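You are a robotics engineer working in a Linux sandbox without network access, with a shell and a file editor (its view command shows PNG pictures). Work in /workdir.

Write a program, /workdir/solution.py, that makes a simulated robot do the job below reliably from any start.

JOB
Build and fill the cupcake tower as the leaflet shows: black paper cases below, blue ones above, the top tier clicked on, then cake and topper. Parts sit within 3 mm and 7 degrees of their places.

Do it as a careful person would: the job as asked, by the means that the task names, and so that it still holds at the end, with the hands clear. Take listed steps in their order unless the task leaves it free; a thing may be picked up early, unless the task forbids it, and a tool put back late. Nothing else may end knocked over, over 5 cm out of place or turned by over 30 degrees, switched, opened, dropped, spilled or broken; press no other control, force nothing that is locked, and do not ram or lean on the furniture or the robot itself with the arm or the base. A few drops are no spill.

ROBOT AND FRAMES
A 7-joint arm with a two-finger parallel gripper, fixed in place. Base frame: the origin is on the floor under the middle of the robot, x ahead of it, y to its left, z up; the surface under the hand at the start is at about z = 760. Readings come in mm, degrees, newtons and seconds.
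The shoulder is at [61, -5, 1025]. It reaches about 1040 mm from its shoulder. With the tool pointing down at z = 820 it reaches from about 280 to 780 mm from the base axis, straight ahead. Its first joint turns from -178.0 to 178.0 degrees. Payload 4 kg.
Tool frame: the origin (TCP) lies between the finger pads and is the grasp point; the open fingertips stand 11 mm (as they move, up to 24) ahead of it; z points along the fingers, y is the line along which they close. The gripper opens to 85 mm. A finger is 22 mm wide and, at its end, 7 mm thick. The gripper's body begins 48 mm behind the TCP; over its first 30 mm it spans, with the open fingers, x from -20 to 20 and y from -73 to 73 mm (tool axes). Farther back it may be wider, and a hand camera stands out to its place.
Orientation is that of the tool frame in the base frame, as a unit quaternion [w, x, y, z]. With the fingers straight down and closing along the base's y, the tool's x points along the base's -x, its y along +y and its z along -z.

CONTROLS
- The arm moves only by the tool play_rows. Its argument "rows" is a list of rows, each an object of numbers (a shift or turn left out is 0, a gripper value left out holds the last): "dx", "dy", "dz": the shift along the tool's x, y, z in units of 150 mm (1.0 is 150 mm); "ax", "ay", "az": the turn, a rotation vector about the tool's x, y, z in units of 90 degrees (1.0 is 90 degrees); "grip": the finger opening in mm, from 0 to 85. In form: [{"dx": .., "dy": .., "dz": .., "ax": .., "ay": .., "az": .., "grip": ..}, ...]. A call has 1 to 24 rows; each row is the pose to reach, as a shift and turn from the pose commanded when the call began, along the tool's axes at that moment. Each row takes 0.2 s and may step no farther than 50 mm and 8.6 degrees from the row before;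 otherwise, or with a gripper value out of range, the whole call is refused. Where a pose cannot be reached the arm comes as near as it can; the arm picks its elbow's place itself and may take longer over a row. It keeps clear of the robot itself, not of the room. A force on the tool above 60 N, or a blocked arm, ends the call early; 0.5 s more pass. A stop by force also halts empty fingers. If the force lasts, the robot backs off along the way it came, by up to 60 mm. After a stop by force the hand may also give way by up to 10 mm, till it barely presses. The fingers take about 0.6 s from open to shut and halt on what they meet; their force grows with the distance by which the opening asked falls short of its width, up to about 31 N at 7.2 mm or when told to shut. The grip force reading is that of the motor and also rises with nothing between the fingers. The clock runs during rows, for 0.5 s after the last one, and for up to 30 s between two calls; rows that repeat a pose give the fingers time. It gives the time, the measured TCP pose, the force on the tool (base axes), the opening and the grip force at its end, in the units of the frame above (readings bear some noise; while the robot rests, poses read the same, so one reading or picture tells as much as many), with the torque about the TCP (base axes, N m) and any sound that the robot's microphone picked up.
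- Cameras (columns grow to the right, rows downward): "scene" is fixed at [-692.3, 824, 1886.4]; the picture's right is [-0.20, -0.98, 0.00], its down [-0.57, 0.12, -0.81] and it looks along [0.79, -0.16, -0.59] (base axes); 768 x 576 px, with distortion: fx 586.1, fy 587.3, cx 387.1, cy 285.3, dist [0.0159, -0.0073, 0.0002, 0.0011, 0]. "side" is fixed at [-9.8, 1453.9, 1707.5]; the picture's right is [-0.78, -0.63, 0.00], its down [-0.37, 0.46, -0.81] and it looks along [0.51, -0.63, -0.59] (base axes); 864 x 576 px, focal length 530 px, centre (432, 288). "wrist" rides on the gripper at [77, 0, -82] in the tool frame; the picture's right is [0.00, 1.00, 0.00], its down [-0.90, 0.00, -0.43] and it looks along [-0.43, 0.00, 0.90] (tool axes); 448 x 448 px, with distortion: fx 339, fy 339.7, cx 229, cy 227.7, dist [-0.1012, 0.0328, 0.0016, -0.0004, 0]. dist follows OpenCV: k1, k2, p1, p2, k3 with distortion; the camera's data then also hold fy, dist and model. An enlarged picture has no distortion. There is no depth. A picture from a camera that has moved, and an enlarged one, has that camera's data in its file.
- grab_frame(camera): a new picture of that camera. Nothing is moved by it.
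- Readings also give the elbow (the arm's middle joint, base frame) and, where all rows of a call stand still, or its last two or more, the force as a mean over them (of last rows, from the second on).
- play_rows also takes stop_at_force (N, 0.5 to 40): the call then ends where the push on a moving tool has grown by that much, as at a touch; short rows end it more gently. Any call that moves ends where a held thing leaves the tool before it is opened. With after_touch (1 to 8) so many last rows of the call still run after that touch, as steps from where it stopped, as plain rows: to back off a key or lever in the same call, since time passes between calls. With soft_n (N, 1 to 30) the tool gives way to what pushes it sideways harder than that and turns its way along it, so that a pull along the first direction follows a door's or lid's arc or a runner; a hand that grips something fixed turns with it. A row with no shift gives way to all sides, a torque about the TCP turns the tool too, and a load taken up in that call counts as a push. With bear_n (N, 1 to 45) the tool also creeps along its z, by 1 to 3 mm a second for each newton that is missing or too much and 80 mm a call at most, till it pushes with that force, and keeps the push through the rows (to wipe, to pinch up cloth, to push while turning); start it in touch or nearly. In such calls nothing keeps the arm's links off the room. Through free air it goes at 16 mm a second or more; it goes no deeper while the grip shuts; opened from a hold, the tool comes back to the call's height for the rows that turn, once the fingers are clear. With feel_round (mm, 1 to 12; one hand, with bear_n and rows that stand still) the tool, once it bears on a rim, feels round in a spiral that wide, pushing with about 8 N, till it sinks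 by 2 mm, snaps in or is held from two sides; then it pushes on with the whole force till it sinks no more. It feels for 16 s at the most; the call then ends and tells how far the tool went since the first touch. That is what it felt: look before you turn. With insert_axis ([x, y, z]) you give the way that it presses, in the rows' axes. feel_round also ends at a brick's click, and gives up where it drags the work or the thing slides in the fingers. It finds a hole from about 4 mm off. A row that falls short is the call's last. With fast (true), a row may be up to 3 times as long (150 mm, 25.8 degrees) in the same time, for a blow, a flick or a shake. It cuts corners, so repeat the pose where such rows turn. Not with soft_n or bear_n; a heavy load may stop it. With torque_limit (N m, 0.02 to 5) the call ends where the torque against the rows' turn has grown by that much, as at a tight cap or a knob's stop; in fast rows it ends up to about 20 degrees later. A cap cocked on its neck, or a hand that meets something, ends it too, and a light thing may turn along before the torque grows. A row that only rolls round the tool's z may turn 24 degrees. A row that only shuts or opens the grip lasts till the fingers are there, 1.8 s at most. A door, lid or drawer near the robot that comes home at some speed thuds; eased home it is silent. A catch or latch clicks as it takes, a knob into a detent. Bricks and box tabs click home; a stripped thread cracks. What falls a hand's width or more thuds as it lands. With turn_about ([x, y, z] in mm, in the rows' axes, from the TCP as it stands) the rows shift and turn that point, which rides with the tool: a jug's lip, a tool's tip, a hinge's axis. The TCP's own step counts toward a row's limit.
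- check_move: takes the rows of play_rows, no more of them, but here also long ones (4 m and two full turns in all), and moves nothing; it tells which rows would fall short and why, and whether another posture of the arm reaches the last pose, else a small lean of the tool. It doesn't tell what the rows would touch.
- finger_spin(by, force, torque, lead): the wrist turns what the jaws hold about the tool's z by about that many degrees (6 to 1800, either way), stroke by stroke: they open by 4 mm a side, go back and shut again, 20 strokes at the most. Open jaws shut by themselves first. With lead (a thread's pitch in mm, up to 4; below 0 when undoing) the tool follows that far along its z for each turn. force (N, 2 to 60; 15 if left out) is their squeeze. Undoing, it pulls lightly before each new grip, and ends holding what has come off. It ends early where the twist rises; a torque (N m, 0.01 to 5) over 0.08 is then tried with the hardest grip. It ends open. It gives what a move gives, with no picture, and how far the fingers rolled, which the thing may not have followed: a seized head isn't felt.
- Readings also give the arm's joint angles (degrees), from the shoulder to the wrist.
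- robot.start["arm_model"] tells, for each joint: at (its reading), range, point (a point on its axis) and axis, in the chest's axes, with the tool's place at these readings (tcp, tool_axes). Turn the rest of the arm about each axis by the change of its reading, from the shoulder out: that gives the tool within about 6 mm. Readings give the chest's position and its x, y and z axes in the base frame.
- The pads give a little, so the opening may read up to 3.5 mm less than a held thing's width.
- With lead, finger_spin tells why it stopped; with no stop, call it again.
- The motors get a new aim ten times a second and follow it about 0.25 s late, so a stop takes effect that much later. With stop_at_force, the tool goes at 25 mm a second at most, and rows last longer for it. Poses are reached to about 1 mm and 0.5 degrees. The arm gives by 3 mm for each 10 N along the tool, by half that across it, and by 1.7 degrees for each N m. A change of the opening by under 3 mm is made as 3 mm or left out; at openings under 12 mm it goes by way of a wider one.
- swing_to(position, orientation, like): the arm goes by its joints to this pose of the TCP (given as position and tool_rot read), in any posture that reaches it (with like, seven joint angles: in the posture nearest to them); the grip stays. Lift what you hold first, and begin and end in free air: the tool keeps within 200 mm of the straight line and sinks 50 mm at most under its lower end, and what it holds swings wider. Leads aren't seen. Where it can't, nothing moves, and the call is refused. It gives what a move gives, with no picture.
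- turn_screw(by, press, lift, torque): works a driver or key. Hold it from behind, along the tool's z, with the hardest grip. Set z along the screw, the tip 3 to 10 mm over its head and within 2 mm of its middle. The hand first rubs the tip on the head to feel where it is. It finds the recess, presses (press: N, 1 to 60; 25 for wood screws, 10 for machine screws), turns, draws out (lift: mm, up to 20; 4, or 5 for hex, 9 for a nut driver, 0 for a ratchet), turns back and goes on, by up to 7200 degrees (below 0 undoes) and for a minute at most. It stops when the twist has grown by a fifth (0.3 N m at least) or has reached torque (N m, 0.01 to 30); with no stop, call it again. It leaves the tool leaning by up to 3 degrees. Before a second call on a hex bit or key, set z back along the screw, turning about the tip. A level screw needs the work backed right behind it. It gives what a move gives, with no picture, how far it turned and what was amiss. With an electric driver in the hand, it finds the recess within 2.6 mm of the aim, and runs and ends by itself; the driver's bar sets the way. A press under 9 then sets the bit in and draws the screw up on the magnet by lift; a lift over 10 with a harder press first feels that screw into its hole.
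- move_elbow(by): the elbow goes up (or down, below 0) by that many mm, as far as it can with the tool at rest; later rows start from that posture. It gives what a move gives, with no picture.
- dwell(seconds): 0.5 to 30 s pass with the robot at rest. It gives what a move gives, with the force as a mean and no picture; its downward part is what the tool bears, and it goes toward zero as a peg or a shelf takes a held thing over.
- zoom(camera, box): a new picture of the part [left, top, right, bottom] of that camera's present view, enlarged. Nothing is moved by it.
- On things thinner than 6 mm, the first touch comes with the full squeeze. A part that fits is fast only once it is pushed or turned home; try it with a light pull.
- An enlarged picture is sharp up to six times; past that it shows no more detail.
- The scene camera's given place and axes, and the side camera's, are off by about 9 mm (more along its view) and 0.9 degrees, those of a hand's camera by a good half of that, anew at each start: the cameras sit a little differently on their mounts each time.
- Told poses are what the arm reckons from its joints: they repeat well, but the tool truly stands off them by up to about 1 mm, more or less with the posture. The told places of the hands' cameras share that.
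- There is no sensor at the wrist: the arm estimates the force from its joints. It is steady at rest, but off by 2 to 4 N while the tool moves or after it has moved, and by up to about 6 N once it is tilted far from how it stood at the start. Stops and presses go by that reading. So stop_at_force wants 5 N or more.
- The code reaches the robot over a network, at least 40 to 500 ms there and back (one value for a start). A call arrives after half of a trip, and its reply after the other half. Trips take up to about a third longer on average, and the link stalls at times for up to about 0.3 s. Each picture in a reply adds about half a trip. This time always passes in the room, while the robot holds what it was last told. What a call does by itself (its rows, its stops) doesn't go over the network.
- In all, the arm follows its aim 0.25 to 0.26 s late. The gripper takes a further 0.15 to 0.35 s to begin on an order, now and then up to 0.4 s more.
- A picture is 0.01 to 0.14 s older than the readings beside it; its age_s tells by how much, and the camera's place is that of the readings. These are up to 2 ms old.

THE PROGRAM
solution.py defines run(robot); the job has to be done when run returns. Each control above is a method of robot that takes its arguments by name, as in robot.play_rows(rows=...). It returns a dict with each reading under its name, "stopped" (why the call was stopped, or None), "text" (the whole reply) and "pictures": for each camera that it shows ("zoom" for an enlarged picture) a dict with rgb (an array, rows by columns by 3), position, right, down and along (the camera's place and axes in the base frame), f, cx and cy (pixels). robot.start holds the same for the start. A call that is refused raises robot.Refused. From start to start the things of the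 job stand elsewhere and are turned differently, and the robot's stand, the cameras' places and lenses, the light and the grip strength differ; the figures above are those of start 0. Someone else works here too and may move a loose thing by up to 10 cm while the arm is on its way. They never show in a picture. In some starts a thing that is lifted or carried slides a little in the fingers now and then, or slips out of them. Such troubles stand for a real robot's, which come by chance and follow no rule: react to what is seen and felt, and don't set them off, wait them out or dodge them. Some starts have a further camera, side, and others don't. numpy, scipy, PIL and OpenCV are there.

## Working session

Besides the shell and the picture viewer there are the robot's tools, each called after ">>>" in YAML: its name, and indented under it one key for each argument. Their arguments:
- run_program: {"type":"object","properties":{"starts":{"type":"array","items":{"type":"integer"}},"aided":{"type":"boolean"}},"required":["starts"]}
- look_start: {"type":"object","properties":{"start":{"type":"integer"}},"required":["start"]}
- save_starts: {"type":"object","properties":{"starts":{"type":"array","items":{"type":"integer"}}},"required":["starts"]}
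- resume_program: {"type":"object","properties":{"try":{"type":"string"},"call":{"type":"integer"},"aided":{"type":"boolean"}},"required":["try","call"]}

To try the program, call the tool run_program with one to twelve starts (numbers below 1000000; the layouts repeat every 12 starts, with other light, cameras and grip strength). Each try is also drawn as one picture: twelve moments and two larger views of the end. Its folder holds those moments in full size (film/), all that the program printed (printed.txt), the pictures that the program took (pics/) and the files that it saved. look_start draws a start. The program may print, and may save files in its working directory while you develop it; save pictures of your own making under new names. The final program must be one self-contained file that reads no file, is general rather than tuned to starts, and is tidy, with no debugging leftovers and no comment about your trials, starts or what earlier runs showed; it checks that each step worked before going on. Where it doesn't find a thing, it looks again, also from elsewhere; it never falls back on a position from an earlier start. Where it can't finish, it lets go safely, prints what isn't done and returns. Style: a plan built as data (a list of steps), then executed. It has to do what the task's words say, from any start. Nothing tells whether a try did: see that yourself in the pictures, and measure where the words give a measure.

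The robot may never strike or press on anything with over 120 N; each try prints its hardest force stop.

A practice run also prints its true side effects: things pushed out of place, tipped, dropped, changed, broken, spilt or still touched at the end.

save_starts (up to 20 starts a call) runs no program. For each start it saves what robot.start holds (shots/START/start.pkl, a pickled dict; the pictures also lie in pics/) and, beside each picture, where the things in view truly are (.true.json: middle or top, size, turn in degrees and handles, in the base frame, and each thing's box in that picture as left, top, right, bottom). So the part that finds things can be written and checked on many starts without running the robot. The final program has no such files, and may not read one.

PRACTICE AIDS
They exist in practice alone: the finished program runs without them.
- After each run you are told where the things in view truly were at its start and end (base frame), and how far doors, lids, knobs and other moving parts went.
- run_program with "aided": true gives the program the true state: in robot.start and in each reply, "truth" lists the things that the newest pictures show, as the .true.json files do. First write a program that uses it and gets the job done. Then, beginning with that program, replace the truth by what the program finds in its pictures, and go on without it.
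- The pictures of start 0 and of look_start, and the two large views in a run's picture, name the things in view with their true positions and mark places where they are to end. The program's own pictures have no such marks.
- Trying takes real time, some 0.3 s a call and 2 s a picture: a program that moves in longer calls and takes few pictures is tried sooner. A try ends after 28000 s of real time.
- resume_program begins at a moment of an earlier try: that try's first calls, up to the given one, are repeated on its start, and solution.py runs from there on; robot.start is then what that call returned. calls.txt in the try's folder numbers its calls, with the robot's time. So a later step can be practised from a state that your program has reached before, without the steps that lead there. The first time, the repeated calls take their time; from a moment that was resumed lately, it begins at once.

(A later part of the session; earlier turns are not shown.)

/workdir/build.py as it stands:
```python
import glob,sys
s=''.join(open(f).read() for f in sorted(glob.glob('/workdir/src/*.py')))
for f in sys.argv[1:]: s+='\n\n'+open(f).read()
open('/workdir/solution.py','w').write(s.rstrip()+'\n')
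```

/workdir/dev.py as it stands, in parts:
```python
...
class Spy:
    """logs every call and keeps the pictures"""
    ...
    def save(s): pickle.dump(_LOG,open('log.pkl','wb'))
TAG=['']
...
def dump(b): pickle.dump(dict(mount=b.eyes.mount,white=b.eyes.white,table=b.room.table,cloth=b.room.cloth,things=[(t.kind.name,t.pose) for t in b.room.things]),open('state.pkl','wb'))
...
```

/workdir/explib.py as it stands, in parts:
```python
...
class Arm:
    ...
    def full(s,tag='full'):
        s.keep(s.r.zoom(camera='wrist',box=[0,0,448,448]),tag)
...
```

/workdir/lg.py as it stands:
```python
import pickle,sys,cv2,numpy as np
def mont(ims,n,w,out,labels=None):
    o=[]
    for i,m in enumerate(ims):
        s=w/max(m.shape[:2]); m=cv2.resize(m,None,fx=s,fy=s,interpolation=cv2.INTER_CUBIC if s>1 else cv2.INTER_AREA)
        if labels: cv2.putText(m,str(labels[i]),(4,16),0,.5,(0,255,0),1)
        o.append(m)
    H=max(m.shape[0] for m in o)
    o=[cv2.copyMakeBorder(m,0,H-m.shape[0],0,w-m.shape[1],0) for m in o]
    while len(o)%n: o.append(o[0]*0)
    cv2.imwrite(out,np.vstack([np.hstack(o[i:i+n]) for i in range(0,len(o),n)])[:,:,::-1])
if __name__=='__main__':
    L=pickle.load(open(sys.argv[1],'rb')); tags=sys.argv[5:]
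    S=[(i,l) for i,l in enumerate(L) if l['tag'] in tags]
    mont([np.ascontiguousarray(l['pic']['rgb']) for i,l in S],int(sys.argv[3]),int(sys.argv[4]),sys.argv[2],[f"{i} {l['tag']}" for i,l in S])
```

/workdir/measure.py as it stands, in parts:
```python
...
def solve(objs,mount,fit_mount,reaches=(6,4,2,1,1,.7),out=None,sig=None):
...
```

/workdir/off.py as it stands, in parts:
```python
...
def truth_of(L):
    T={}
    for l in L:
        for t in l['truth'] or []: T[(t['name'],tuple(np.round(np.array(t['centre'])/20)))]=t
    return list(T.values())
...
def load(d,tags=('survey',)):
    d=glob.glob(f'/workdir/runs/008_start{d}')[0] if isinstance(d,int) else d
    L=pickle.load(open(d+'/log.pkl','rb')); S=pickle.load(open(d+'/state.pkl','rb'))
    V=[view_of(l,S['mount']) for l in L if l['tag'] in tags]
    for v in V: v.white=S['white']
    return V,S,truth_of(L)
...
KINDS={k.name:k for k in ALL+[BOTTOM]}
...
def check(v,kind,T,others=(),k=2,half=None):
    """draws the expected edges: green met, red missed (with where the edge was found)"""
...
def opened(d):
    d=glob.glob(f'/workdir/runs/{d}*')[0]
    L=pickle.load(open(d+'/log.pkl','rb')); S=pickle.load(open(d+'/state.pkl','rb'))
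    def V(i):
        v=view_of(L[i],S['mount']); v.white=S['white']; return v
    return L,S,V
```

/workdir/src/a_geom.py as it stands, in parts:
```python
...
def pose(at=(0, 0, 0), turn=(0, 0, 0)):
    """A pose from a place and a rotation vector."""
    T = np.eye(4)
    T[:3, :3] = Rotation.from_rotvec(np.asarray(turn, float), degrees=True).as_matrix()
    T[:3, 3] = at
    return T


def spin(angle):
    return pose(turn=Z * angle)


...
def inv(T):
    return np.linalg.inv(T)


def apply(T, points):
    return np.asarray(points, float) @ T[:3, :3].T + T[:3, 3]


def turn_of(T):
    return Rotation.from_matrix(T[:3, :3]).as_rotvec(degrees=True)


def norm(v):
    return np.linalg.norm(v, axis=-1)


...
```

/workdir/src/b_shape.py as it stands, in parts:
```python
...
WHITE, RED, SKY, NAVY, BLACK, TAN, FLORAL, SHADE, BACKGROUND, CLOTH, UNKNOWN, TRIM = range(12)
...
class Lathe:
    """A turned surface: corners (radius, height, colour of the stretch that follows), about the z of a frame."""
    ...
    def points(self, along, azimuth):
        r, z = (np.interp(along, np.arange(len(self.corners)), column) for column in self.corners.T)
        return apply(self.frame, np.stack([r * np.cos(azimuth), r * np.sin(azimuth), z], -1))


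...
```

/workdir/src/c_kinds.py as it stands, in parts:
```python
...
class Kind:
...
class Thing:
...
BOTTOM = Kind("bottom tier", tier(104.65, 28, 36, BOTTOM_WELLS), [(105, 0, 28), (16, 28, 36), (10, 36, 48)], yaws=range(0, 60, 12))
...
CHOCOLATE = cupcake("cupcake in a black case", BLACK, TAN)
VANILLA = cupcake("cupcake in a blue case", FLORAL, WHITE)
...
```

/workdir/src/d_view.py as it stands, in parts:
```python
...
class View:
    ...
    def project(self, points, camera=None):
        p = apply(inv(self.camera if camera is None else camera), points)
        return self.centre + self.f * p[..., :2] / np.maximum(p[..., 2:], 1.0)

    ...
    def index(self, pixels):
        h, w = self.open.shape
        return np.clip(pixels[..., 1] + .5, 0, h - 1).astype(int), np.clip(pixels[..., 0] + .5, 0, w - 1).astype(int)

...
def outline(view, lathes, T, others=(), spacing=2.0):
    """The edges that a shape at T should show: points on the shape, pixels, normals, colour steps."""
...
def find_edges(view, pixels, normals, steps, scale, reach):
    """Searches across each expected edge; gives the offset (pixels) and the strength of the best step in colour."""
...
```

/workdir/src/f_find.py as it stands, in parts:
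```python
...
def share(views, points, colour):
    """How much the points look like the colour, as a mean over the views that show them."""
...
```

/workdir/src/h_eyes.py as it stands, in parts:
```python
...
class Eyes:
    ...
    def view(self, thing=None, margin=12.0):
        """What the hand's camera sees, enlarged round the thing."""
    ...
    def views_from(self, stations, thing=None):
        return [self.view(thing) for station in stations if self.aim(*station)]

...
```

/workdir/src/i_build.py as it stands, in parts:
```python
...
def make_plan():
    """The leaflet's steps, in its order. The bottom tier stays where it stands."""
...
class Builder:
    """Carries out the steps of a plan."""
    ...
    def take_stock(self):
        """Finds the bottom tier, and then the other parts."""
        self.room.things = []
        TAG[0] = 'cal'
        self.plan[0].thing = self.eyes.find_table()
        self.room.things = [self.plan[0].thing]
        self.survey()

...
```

View /workdir/v/a.png

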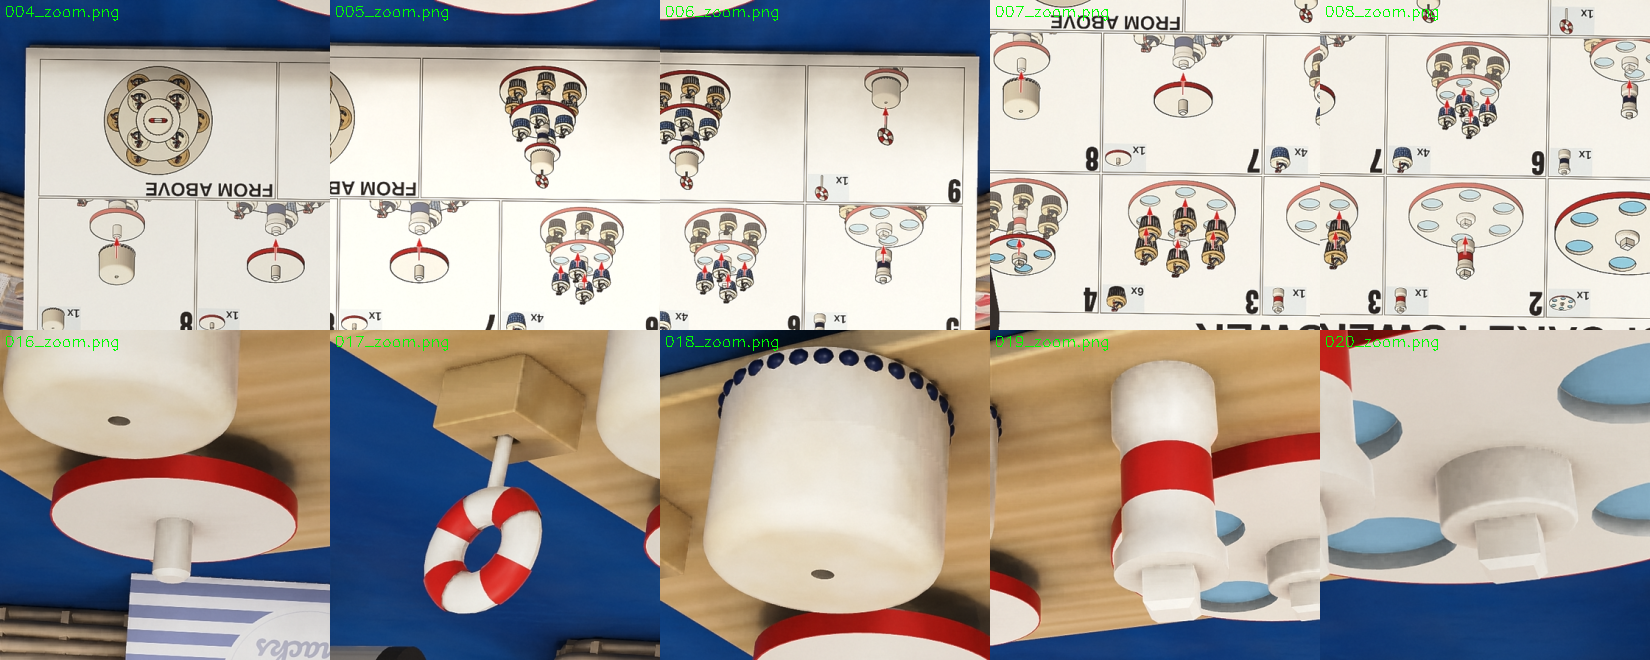

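```bash
cd /workdir && python3 -c "
from lg import *
import glob
a=cv2.imread('runs/003_start0/pics/004_zoom.png')[::-1,::-1,::-1]; b=cv2.imread('runs/003_start0/pics/005_zoom.png')[::-1,::-1,::-1]
print(a.shape)
h=a.shape[0]
mont([a[int(.42*h):int(.84*h),int(.3*h):int(.72*h)].copy(), b[int(.42*h):int(.84*h),int(.14*h):int(.56*h)].copy()],2,700,'v/a.png')"
```

```text
(448, 448, 3)
```

View /workdir/v/a.png

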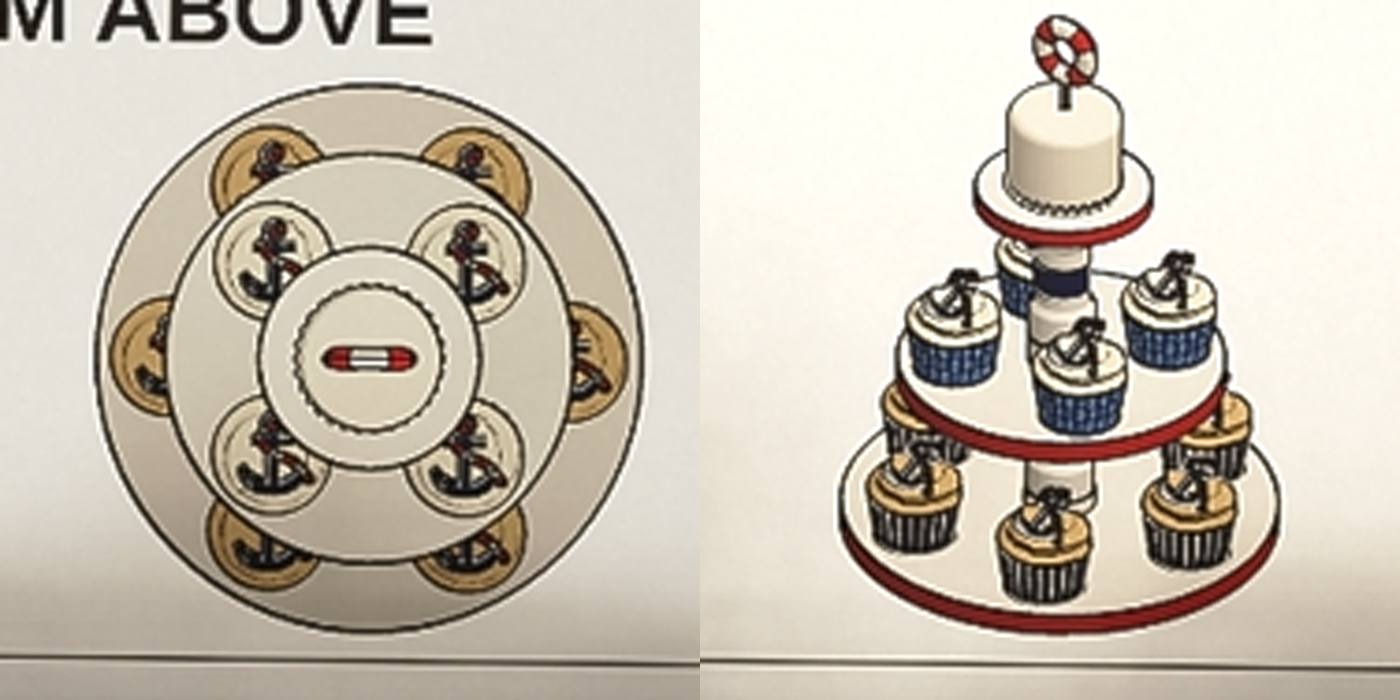

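```bash
cd /workdir && cat > exp10.py <<'E'
def run(robot):
    robot=Spy(robot); b=Builder(robot,make_plan())
    try:
        b.take_stock(); dump(b); e=b.eyes
        for kind in (CHOCOLATE,VANILLA):
            th=sorted([t for t in b.room.things if t.kind is kind],key=lambda t:norm(t.middle-b.arm.shoulder))[:2]
            for t in th:
                TAG[0]='orbit %d'%b.room.things.index(t)
                e.views_from([(t.middle,turn,sl,210) for turn,sl in ((-25,58),(-55,60),(-85,60),(-115,45),(-145,30),(-90,25),(-90,0),(180,15),(145,30),(115,45),(90,25),(85,60),(55,60),(25,58))],t)
    finally: robot.save()
E
python3 build.py dev.py exp10.py
```

```text
(no output)
```

>>> run_program:
  starts: [24]
  aided: true

```text
start 24: the program ran to its end; ended at 340 s after 166 calls; force stops 0; side effects: none; picture: runs/022_start24/film.png
truly, at the start (base frame, mm): bottom tier middle [424.0, 473.0, 784.0], turned -43.0 degrees; mini chocolate cupcake middle [163.0, 811.0, 793.0], turned -79.0 degrees; mini chocolate cupcake middle [272.0, 705.0, 793.0], turned -42.0 degrees; mini chocolate cupcake middle [119.0, 661.0, 793.0], turned -17.0 degrees; mini chocolate cupcake middle [297.0, 603.0, 793.0], turned 36.0 degrees; mini chocolate cupcake middle [26.0, 704.0, 793.0], turned 47.0 degrees; mini chocolate cupcake middle [166.0, 596.0, 793.0], turned -34.0 degrees; mini vanilla cupcake middle [217.0, 758.0, 793.0], turned -67.0 degrees; mini vanilla cupcake middle [110.0, 756.0, 793.0], turned -30.0 degrees; mini vanilla cupcake middle [219.0, 650.0, 793.0], turned -63.0 degrees; mini vanilla cupcake middle [196.0, 523.0, 793.0], turned 65.0 degrees; red banded pillar middle [537.0, 206.0, 806.0], turned 37.0 degrees; blue banded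 pillar middle [409.0, 278.0, 795.0], turned 32.0 degrees; middle tier middle [605.0, 307.0, 787.0], turned -46.0 degrees; little iced cake middle [583.0, 139.0, 791.0], turned 9.0 degrees; life ring topper middle [654.0, 94.0, 804.0], turned -46.0 degrees
truly, at the end (base frame, mm): bottom tier middle [424.0, 473.0, 784.0], turned -43.0 degrees; mini chocolate cupcake middle [163.0, 811.0, 793.0], turned -79.0 degrees; mini chocolate cupcake middle [272.0, 705.0, 793.0], turned -42.0 degrees; mini chocolate cupcake middle [119.0, 661.0, 793.0], turned -17.0 degrees; mini chocolate cupcake middle [297.0, 603.0, 793.0], turned 36.0 degrees; mini chocolate cupcake middle [26.0, 704.0, 793.0], turned 47.0 degrees; mini chocolate cupcake middle [166.0, 596.0, 793.0], turned -34.0 degrees; mini vanilla cupcake middle [217.0, 758.0, 793.0], turned -67.0 degrees; mini vanilla cupcake middle [110.0, 756.0, 793.0], turned -30.0 degrees; mini vanilla cupcake middle [219.0, 650.0, 793.0], turned -63.0 degrees; mini vanilla cupcake middle [196.0, 523.0, 793.0], turned 65.0 degrees; red banded pillar middle [537.0, 206.0, 806.0], turned 37.0 degrees; blue banded pillar middle [409.0, 278.0, 795.0], turned 32.0 degrees; middle tier middle [605.0, 307.0, 787.0], turned -46.0 degrees; little iced cake middle [583.0, 139.0, 791.0], turned 9.0 degrees; life ring topper middle [654.0, 94.0, 804.0], turned -46.0 degrees
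```

```bash
cd /workdir && cat > o20.py <<'E'
from off import *
L,S,V=opened('022')
tags=sorted({l['tag'] for l in L if l['tag'].startswith('orbit')}); print(tags)
ims=[];lab=[]
for tg in (tags[0],tags[-1]):
    k=int(tg.split()[1]); name,T=S['things'][k]; kind=KINDS[name]
    I=[i for i,l in enumerate(L) if l['tag']==tg]; print(tg,name,T[:3,3],len(I))
    for i in I[:12]:
        ims.append(V(i).rgb[50:-50,50:-50].copy()); lab.append(i)
mont(ims,6,270,'v/a.png',lab)
E
python3 o20.py
```

```text
['orbit 10', 'orbit 13', 'orbit 7', 'orbit 8']
orbit 10 cupcake in a blue case [217.40976472 653.03479357 770.84255047] 14
orbit 8 cupcake in a black case [164.66738741 596.4129893  769.41385216] 14
```

View /workdir/v/a.png

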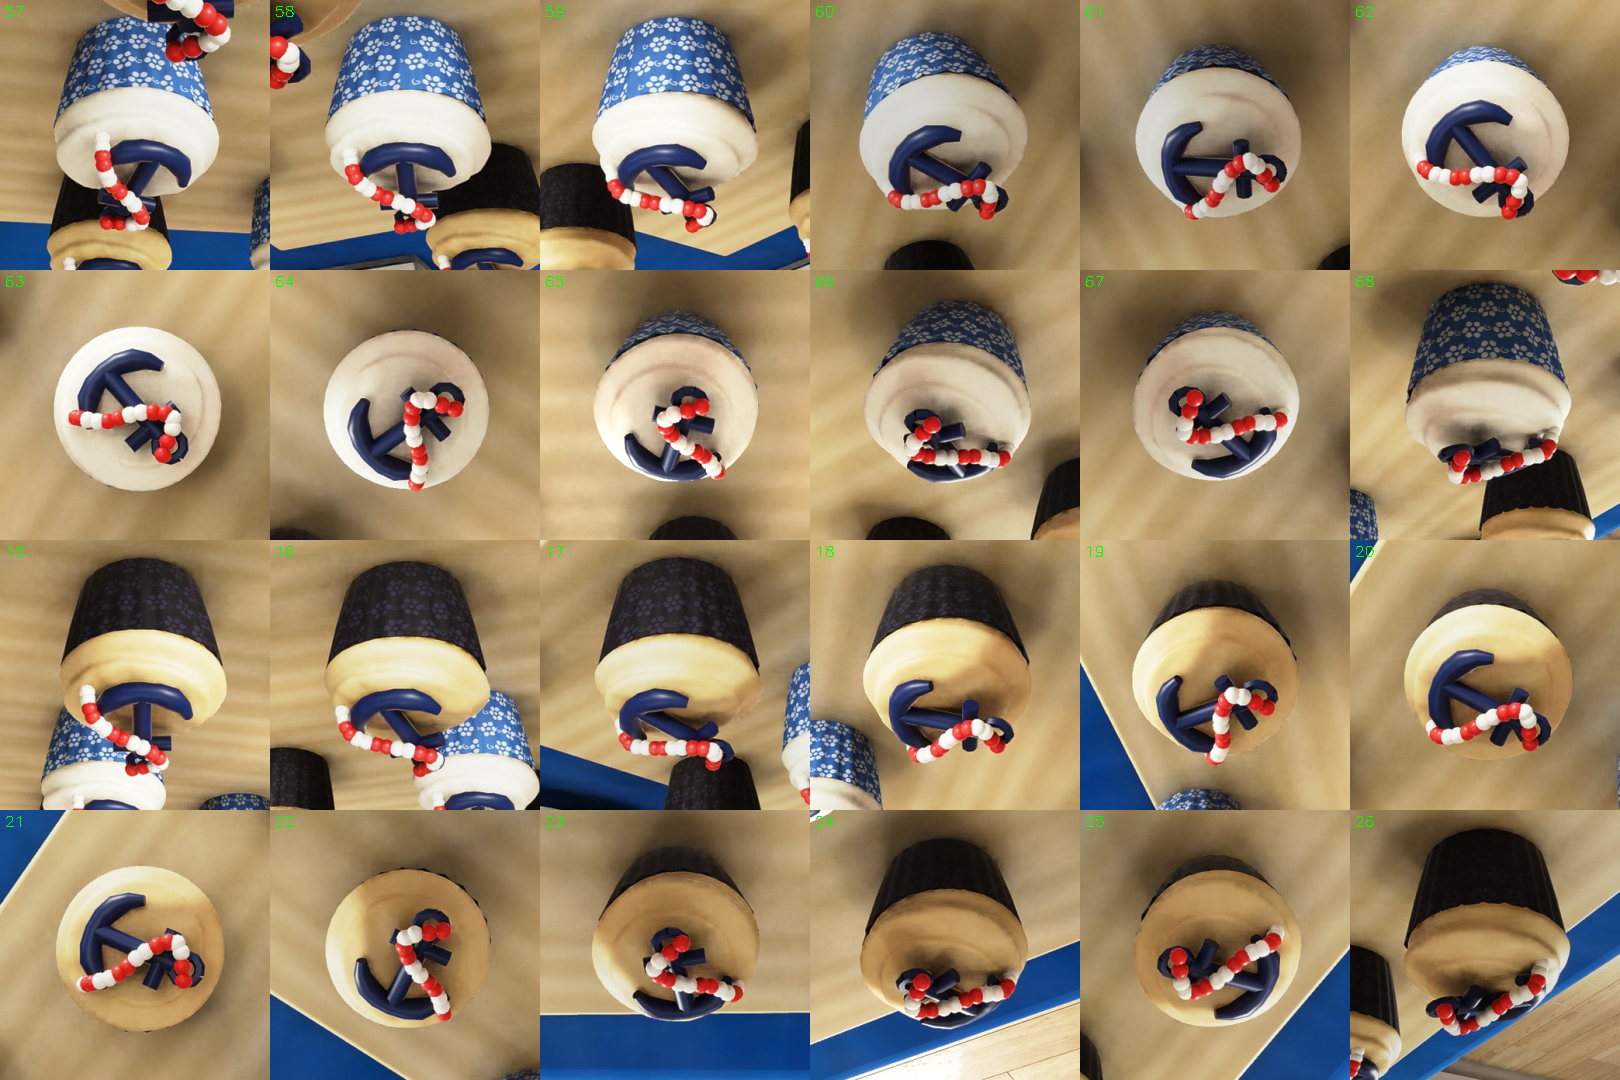

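```bash
cd /workdir && cat > o21.py <<'E'
from off import *
from scipy.optimize import least_squares
L,S,V=opened('022')
TT=truth_of(L)
tags=sorted({l['tag'] for l in L if l['tag'].startswith('orbit')})
D=[]
for tg in tags:
    k=int(tg.split()[1]); name,T=S['things'][k]; kind=KINDS[name]
    t=min(TT,key=lambda t:norm(T[:2,3]-t['centre'][:2]))
    views=[V(i) for i,l in enumerate(L) if l['tag']==tg]
    T=pose([*t['centre'][:2],S['things'][0][1][2,3]+9],Z*t['yaw'])
    # red voxels
    g=np.stack(np.meshgrid(np.arange(-22,22,.5),np.arange(-22,22,.5),np.arange(40,64,.5),indexing='ij'),-1)
    sc=share(views,apply(T,g),RED)
    pts=g[sc>.6]; c=pts.mean(0)
    if c[1]<0: T=T@spin(180)
    sc=share(views,apply(T,g),RED); nv=share(views,apply(T,g),NAVY)
    from scipy.ndimage import label,center_of_mass
    lb,n=label(sc>.55)
    print(tg,name[-10:],t['yaw'],T[:3,3])
    for j in range(1,n+1):
        if (lb==j).sum()>60: print('   ',g[lb==j].mean(0).round(1),(lb==j).sum())
    D.append((kind.name,T,[i for i,l in enumerate(L) if l['tag']==tg],sc,nv))
pickle.dump(D,open('cup.pkl','wb'))
ims=[]
for _,_,_,sc,nv in D:
    for ax in (2,0):
        m=np.dstack([sc.max(ax)**2,0*sc.max(ax),nv.max(ax)**3]); m=np.uint8(255*m).transpose(1,0,2)[::-1]; ims.append(np.ascontiguousarray(m))
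mont(ims,4,352,'v/a.png')
E
python3 o21.py
```

```text
orbit 10  blue case -63.0 [219.         650.         769.16980743]
    [-3.4  3.4 51. ] 1098
    [ 0.8 10.9 50.4] 1602
    [ 6.4 -2.5 48.3] 1016
    [13.1 -9.  44.7] 648
orbit 13  blue case 65.0 [196.         523.         769.16980743]
    [-3.2  3.9 51.1] 984
    [ 1.2 11.5 50.6] 1490
    [ 6.4 -1.8 48.2] 943
    [13.2 -8.4 44.6] 626
orbit 7 black case 36.0 [297.         603.         769.16980743]
    [-3.2  3.4 51.3] 1092
    [ 1.2 11.2 50.7] 1484
    [ 6.4 -2.3 48.4] 940
    [13.4 -8.8 44.7] 592
orbit 8 black case -34.0 [166.         596.         769.16980743]
    [-3.3  3.1 51. ] 1037
    [ 1.1 10.7 50.2] 1615
    [ 6.5 -2.8 48.2] 971
    [13.2 -9.3 44.5] 611
```

View /workdir/v/a.png

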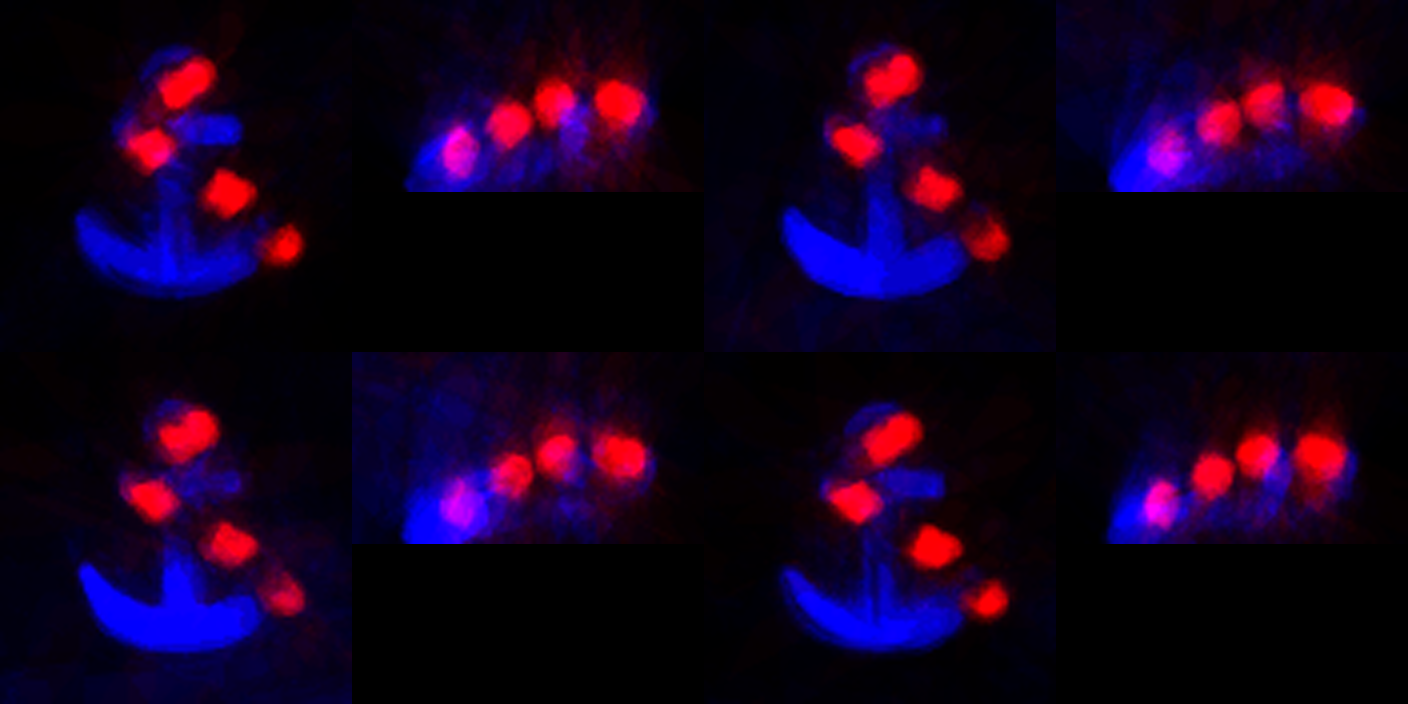

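```bash
cd /workdir && cat > o22.py <<'E'
from off import *
L,S,V=opened('022'); D=pickle.load(open('cup.pkl','rb'))
things=[Thing(KINDS[n],T) for n,T in S['things']]
C=[]
for name,T,I,_,_ in D:
    others=[t for t in things if 20<norm(t.pose[:2,3]-T[:2,3])<130]
    C.append([KINDS[name],T,[V(i) for i in I],others])
def lathes(p,kind):
    case,icing=(BLACK,TAN) if kind is CHOCOLATE else (FLORAL,WHITE)
    r0,r1,h1,ra,za,rb,zb,rc,zc,ox,oy,tx,ty,cx,cy=p
    return [Lathe([(0,0,case),(r0,0,case),(r1,h1,icing),(r1-2,h1+.5,icing)],pose((cx,cy,0))),
            Lathe([(r1-2,h1-30,icing),(ra,za-30,icing),(rb,zb-30,icing),(rc,zc-30,UNKNOWN),(17,17,UNKNOWN),(12,20,TRIM),(0,20,TRIM)],pose((ox,oy,30),(tx,ty,0)))]
p=np.array([18.2,22.7,28.8,22.3,31,20.7,36.3,17,40.5,0,0,0,0,0,0.]); prior=p.copy()
sl=np.array([1,1,1,1,.1,1,.1,1,.1,2,2,4,4,.01,.01])
def edges(view,la,T,others):
    eye=apply(inv(T),view.eye); rows=[l.edges(eye,1.5) for l in la]
    pts=np.vstack([l.points(e[:,0],e[:,1]) for l,e in zip(la,rows)]); ids=np.vstack([np.c_[np.full(len(e),k),e] for k,e in enumerate(rows)])
    P_,px,n,st,sc=outline(view,la,T,others,1.5)
    idx=[np.argmin(norm(pts-q)) for q in P_]
    return ids[idx],px,n,st,sc
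def pts(la,ids):
    out=np.zeros((len(ids),3))
    for k,l in enumerate(la):
        m=ids[:,0]==k; out[m]=l.points(ids[m,1],ids[m,2])
    return out
q=np.r_[p,np.zeros(8)]; SL=np.r_[sl,np.full(8,.4)]; Q0=q.copy()
for it,reach in enumerate((3,2.5,2,1.5,1.5)):
    M=[]
    for c,(kind,T,views,others) in enumerate(C):
        for v in views:
            ids,px,n,st,sc=edges(v,lathes(q[:15],kind),pose((*q[15+2*c:17+2*c],0))@T,others)
            off,s=find_edges(v,px,n,st,sc,reach); ok=s>16
            M.append((c,v,ids[ok],(px+off[:,None]*n)[ok],n[ok],sc[ok]))
    def miss(q):
        la={k:lathes(q[:15],k) for k in (CHOCOLATE,VANILLA)}
        return np.concatenate([np.sum((v.project(apply(pose((*q[15+2*c:17+2*c],0))@C[c][1],pts(la[C[c][0]],ids)))-f)*n,1)/sc for c,v,ids,f,n,sc in M])
    for _ in range(4):
        m=miss(q); J=np.stack([(miss(q+1e-3*e)-m)*1e3 for e in np.eye(len(q))],1); w=1/(1+(m/.4)**2)/1.2**2
        q=q-np.linalg.solve(J.T*w@J+np.diag(1/SL**2),J.T*w@m+(q-Q0)/SL**2)
    m=miss(q); print(q.round(2),len(m),np.median(np.abs(m)).round(3))
ids=np.vstack([x[2] for x in M]); az=np.degrees(ids[:,2])%360
for k in (0,1):
    for a in np.unique(np.round(ids[ids[:,0]==k,1]*2)/2):
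        s=(ids[:,0]==k)&(np.round(ids[:,1]*2)/2==a)
        print(k,a,s.sum(),[('%.1f'%np.median(m[s&(az//45==j)]) if (s&(az//45==j)).sum()>5 else '-') for j in range(8)],np.median(np.abs(m[s])).round(2))
ims=[]
for c in (0,3):
    kind,T,views,others=C[c]
    for v in views[1::2][:6]:
        ims.append(check(v,Kind('x',lathes(q[:15],kind),kind.solids),pose((*q[15+2*c:17+2*c],0))@T,others))
mont(ims,4,400,'v/a.png')
E
time python3 o22.py
```

```text
[17.29 22.5  29.27 22.9  31.01 20.95 36.28 16.91 40.5  -0.61  0.37 -1.82
 -1.06 -0.   -0.   -0.37 -0.07 -0.3   0.1   0.16 -0.07 -0.43 -0.41] 6654 0.426
[ 1.713e+01  2.243e+01  2.903e+01  2.263e+01  3.105e+01  2.100e+01
  3.629e+01  1.692e+01  4.050e+01 -3.700e-01 -1.100e-01  2.400e-01
  6.300e-01 -0.000e+00 -0.000e+00 -2.400e-01  1.000e-02 -4.400e-01
  1.300e-01  1.800e-01  0.000e+00 -3.600e-01 -3.100e-01] 6512 0.399
[ 1.715e+01  2.209e+01  2.874e+01  2.267e+01  3.106e+01  2.104e+01
  3.627e+01  1.691e+01  4.050e+01 -3.100e-01 -8.000e-02  1.360e+00
  2.660e+00  0.000e+00 -0.000e+00 -2.600e-01 -2.000e-02 -3.000e-01
  2.100e-01  3.100e-01  2.000e-02 -3.200e-01 -3.800e-01] 6565 0.39
[ 1.717e+01  2.194e+01  2.860e+01  2.265e+01  3.107e+01  2.102e+01
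  3.627e+01  1.695e+01  4.050e+01 -3.000e-01 -1.700e-01  2.440e+00
  2.900e+00  0.000e+00 -0.000e+00 -2.100e-01  1.000e-02 -2.600e-01
  2.200e-01  3.000e-01  5.000e-02 -2.800e-01 -3.800e-01] 6388 0.357
[ 1.717e+01  2.183e+01  2.850e+01  2.266e+01  3.108e+01  2.104e+01
  3.627e+01  1.693e+01  4.050e+01 -3.100e-01 -1.800e-01  2.840e+00
  3.130e+00  0.000e+00 -0.000e+00 -1.800e-01  2.000e-02 -2.600e-01
  2.400e-01  2.900e-01  7.000e-02 -2.700e-01 -3.800e-01] 6328 0.353
0 1.0 1692 ['-0.2', '-0.1', '-0.1', '0.0', '-0.0', '-0.2', '-0.4', '-0.2'] 0.32
0 1.5 646 ['-0.2', '0.1', '0.1', '0.3', '-0.1', '-0.1', '-0.1', '-0.1'] 0.4
0 2.0 1559 ['0.1', '-0.2', '-0.4', '-0.4', '-0.2', '0.0', '0.1', '0.2'] 0.31
1 1.0 1767 ['-0.2', '-0.1', '-0.1', '0.2', '-0.1', '-0.1', '0.0', '0.1'] 0.36
1 1.5 161 ['-0.6', '-0.7', '-0.6', '-1.0', '-0.5', '-0.4', '-0.6', '-0.6'] 0.55
1 2.0 496 ['-0.2', '0.1', '-0.6', '-0.1', '-0.2', '-0.3', '-0.2', '-0.3'] 0.5
1 2.5 7 ['-', '-', '-', '-', '-', '-', '-', '-'] 0.69
real	0m11.121s
user	0m13.021s
sys	0m0.340s
```

View /workdir/v/a.png

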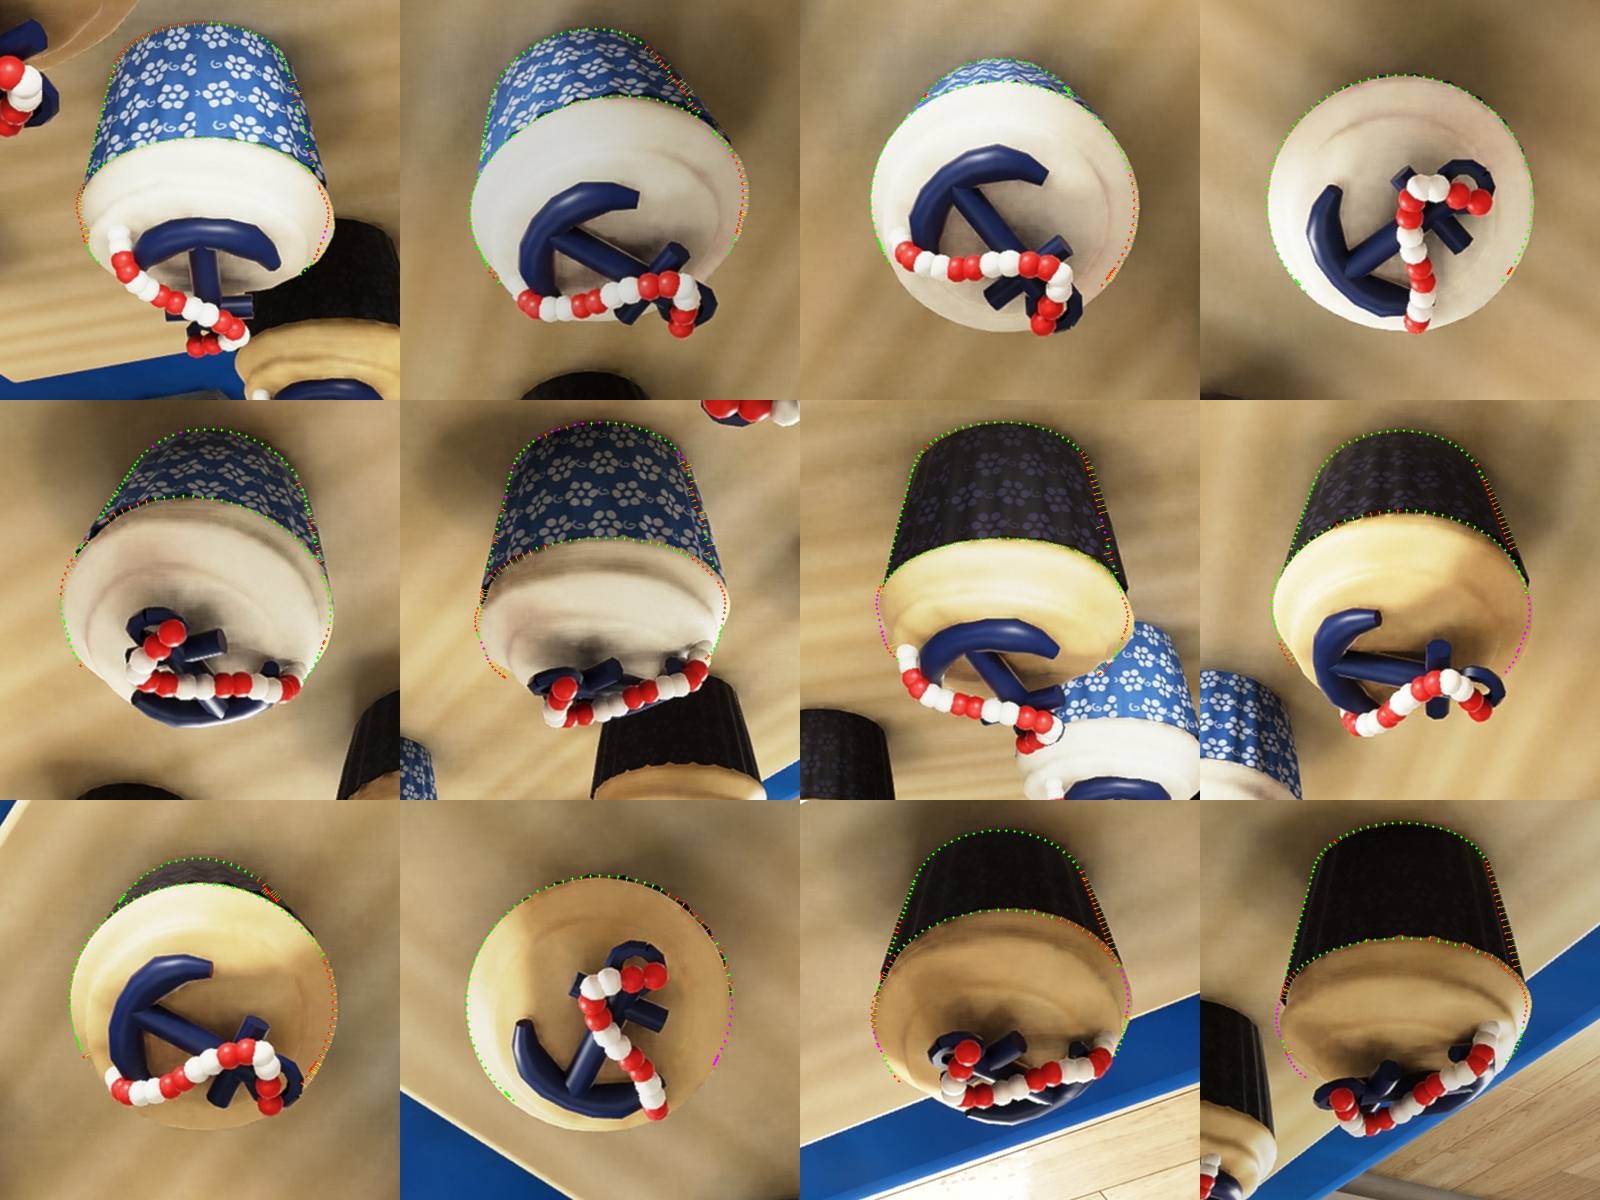

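```bash
cd /workdir && cat > o22.py <<'E'
from off import *
np.set_printoptions(suppress=True,linewidth=200)
L,S,V=opened('022'); D=pickle.load(open('cup.pkl','rb'))
things=[Thing(KINDS[n],T) for n,T in S['things']]
C=[]
for name,T,I,_,_ in D:
    others=[t for t in things if 20<norm(t.pose[:2,3]-T[:2,3])<130]
    C.append([KINDS[name],T,[V(i) for i in I],others])
C.append([BOTTOM,things[0].pose,[V(i) for i,l in enumerate(L) if l['tag']=='cal'][-5:],[]])
def lathes(p,kind):
    if kind is BOTTOM: return kind.lathes
    case,icing=(BLACK,TAN) if kind is CHOCOLATE else (FLORAL,WHITE)
    r0,r1,h1,ra,za,rb,zb,rc,zc,ox,oy,tx,ty,z0,cy=p
    return [Lathe([(0,z0,case),(r0,z0,case),(r1,h1,icing),(r1-2,h1+.5,icing)]),
            Lathe([(r1-2,h1-30,icing),(ra,za-30,icing),(rb,zb-30,icing),(rc,zc-30,UNKNOWN),(17,17,UNKNOWN),(12,20,TRIM),(0,20,TRIM)],pose((ox,oy,30),(tx,ty,0)))]
p=np.array([18.2,22.7,28.8,22.3,31,20.7,36.3,17,40.5,0,0,0,0,0,0.]); prior=p.copy()
sl=np.array([1,1,1,1,1,1,1,1,.1,2,2,4,4,2,.01])
def edges(view,la,T,others):
    eye=apply(inv(T),view.eye); rows=[l.edges(eye,1.5) for l in la]
    pts=np.vstack([l.points(e[:,0],e[:,1]) for l,e in zip(la,rows)]); ids=np.vstack([np.c_[np.full(len(e),k),e] for k,e in enumerate(rows)])
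    P_,px,n,st,sc=outline(view,la,T,others,1.5)
    idx=[np.argmin(norm(pts-q)) for q in P_]
    return ids[idx],px,n,st,sc
def pts(la,ids):
    out=np.zeros((len(ids),3))
    for k,l in enumerate(la):
        m=ids[:,0]==k; out[m]=l.points(ids[m,1],ids[m,2])
    return out
q=np.r_[p,np.zeros(10+7)]; SL=np.r_[sl,np.full(10,.5),3,3,3,.5,.5,.5,2]; Q0=q.copy()
cam=lambda v,q: v.told@S['mount']@pose(q[25:28],q[28:31])
PT=lambda c,q: pose((*q[15+2*c:17+2*c],q[31]))@C[c][1]
for it,reach in enumerate((3,2.5,2,1.5,1.5,1.2)):
    M=[]
    for c,(kind,T,views,others) in enumerate(C):
        for v in views:
            v.camera=cam(v,q)
            ids,px,n,st,sc=edges(v,lathes(q[:15],kind),PT(c,q),others)
            off,s=find_edges(v,px,n,st,sc,reach); ok=s>16
            M.append((c,v,ids[ok],(px+off[:,None]*n)[ok],n[ok],sc[ok]))
    def miss(q):
        la={k:lathes(q[:15],k) for k in (CHOCOLATE,VANILLA,BOTTOM)}
        return np.concatenate([np.sum((v.project(apply(PT(c,q),pts(la[C[c][0]],ids)),cam(v,q))-f)*n,1)/sc for c,v,ids,f,n,sc in M])
    for _ in range(4):
        m=miss(q); J=np.stack([(miss(q+1e-3*e)-m)*1e3 for e in np.eye(len(q))],1); w=1/(1+(m/.4)**2)/1.2**2
        q=q-np.linalg.solve(J.T*w@J+np.diag(1/SL**2),J.T*w@m+(q-Q0)/SL**2)
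    m=miss(q); print(q.round(2),len(m),np.median(np.abs(m)).round(3))
k=0
for c,v,ids,*_ in M:
    if c==4: print('tier',np.median(np.abs(m[k:k+len(ids)])).round(2))
    k+=len(ids)
cup=np.concatenate([np.full(len(x[2]),x[0]<4) for x in M])
ids=np.vstack([x[2] for x in M])[cup]; m=m[cup]; az=np.degrees(ids[:,2])%360
for k in (0,1):
    for a in np.unique(np.round(ids[ids[:,0]==k,1]*2)/2):
        s=(ids[:,0]==k)&(np.round(ids[:,1]*2)/2==a)
        print(k,a,s.sum(),[('%.1f'%np.median(m[s&(az//45==j)]) if (s&(az//45==j)).sum()>5 else '-') for j in range(8)],np.median(np.abs(m[s])).round(2))
ims=[]
for c in (0,3):
    kind,T,views,others=C[c]
    for v in views[1::2][:6]:
        ims.append(check(v,Kind('x',lathes(q[:15],kind),kind.solids),PT(c,q),others))
mont(ims,4,400,'v/a.png')
pickle.dump((q,[PT(c,q) for c in range(5)],S['mount']@pose(q[25:28],q[28:31])),open('cup2.pkl','wb'))
print(S['mount'][:3,3],turn_of(S['mount']))
E
time python3 o22.py
```

```text
[17.8  22.61 28.91 22.63 31.72 21.29 35.2  17.   40.5  -0.67  0.37 -0.68 -2.32  0.56  0.   -0.54 -0.02 -0.35  0.1   0.17 -0.08 -0.44 -0.45  0.01  0.05 -1.2  -1.09  0.27 -0.17  0.2   0.   -0.14] 10208 0.247
[17.83 22.52 28.67 22.41 32.24 21.34 35.18 16.64 40.5  -0.72  0.11  2.48 -1.3   0.54  0.   -0.5  -0.07 -0.33  0.19  0.22 -0.03 -0.43 -0.46  0.01  0.06 -1.26 -1.3   0.31 -0.21  0.21  0.   -0.16] 9994 0.222
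[17.87 22.37 28.49 22.45 32.43 21.38 34.92 16.8  40.5  -0.77  0.08  4.17 -1.16  0.6   0.   -0.52 -0.14 -0.29  0.25  0.28 -0.02 -0.4  -0.55  0.01  0.06 -1.29 -1.34  0.33 -0.22  0.22  0.   -0.17] 10034 0.222
[17.9  22.31 28.45 22.49 32.42 21.19 35.19 16.68 40.5  -0.76  0.01  4.92 -0.94  0.64  0.   -0.51 -0.14 -0.29  0.27  0.28 -0.   -0.39 -0.56  0.01  0.06 -1.29 -1.3   0.32 -0.21  0.21  0.   -0.16] 10022 0.219
[17.91 22.26 28.41 22.54 32.36 21.06 35.32 16.77 40.5  -0.73 -0.06  5.58 -0.75  0.66  0.   -0.49 -0.14 -0.3   0.28  0.29  0.   -0.38 -0.55  0.    0.05 -1.28 -1.29  0.31 -0.21  0.21  0.01 -0.16] 10059 0.219
[17.92 22.23 28.38 22.57 32.32 20.94 35.47 16.75 40.5  -0.69 -0.11  5.9  -0.3   0.69  0.   -0.45 -0.12 -0.3   0.28  0.28  0.01 -0.36 -0.54  0.    0.05 -1.28 -1.25  0.3  -0.2   0.21  0.01 -0.15] 9988 0.214
tier 0.29
tier 0.15
tier 0.16
tier 0.18
tier 0.18
0 1.0 1768 ['-0.1', '0.0', '0.1', '0.1', '-0.0', '-0.1', '-0.2', '-0.2'] 0.19
0 1.5 679 ['0.1', '-0.3', '-0.2', '-0.5', '-0.3', '-0.1', '-0.1', '0.0'] 0.33
0 2.0 2111 ['0.1', '-0.2', '-0.3', '-0.4', '-0.2', '-0.0', '0.4', '0.3'] 0.27
0 3.0 36 ['-0.5', '-0.4', '-', '-', '-', '-', '-', '-'] 0.44
1 0.0 51 ['-0.9', '-0.6', '-0.7', '-', '-', '-', '-', '-'] 0.68
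1 0.5 1 ['-', '-', '-', '-', '-', '-', '-', '-'] 0.4
1 1.0 1504 ['-0.3', '0.0', '-0.0', '0.1', '-0.1', '-0.0', '0.2', '0.0'] 0.17
1 2.0 293 ['0.2', '0.0', '-0.8', '0.1', '0.0', '0.0', '-0.3', '0.2'] 0.31
1 2.5 13 ['-', '-', '-', '-', '-', '-', '-', '-'] 0.27
[-5.49672881  1.99205347 10.91810756] [ 0.00771462  0.31916084 -0.41662604]
real	0m19.910s
user	0m22.217s
sys	0m0.320s
```

```bash
cd /workdir && cat > o23.py <<'E'
from off import *
L,S,V=opened('013')
for i,l in enumerate(L[:-1]):
    if l['tag']=='load' and L[i+1]['tag']=='base' and l['state']['position']==L[i+1]['state']['position']:
        a,b=l['pic'],L[i+1]['pic']; k=a['f']/b['f']
        M=np.array([[k,0,a['cx']-k*b['cx']],[0,k,a['cy']-k*b['cy']]])
        w=cv2.warpAffine(b['rgb'],M,a['rgb'].shape[1::-1],flags=cv2.INTER_CUBIC)
        g=lambda m:np.float32(cv2.GaussianBlur(cv2.cvtColor(np.ascontiguousarray(m),cv2.COLOR_RGB2GRAY),(0,0),1.5))
        W=np.eye(2,3,dtype=np.float32); cc,W=cv2.findTransformECC(g(w),g(a['rgb']),W,cv2.MOTION_TRANSLATION)
        print(i,'k %.2f'%k,W[:,2].round(2),round(cc,3),a['cx'],a['cy'],b['cx'],b['cy'],b['f'],np.round(np.array(a['along'])-b['along'],4))
print({k:v for k,v in a.items() if k!='rgb'})
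E
python3 o23.py; cat runs/022_start24/pics/$(ls runs/022_start24/pics | grep json | tail -1)
```

```text
17 k 1.39 [0.2  0.21] 0.999 202.5 145.8 228.8 228.9 314.6 [ 0.     -0.0003  0.    ]
22 k 1.30 [0.1  0.25] 0.999 203.8 165.0 228.8 228.9 314.6 [-0.0001 -0.0001  0.    ]
28 k 1.29 [0.57 0.48] 0.998 202.6 166.6 228.8 228.9 314.6 [-0.0004 -0.0005  0.    ]
34 k 1.31 [-0.34  0.29] 0.998 203.7 163.3 228.8 228.9 314.6 [-0.0003 -0.0004  0.    ]
40 k 1.30 [0.15 0.29] 0.999 202.4 165.0 228.8 228.9 314.6 [-0.0001  0.      0.    ]
46 k 1.31 [0.23 0.39] 0.998 203.7 163.3 228.8 228.9 314.6 [-0.0002 -0.0002  0.    ]
{'position': array([298.2, 476.9, 943.9]), 'right': array([ 0.4568,  0.8895, -0.0027]), 'down': array([ 0.858 , -0.4398,  0.2654]), 'along': array([ 0.2348, -0.1235, -0.9642]), 'f': 411.8, 'cx': 203.7, 'cy': 163.3, 'age_s': 0.044}
{"position": [252.2, 476.3, 909.7], "right": [-0.9805, -0.1965, -0.0], "down": [-0.1039, 0.5183, 0.8488], "along": [-0.1667, 0.8324, -0.5286], "f": 925.0, "cx": 204.2, "cy": 237.4, "age_s": 0.044}
```

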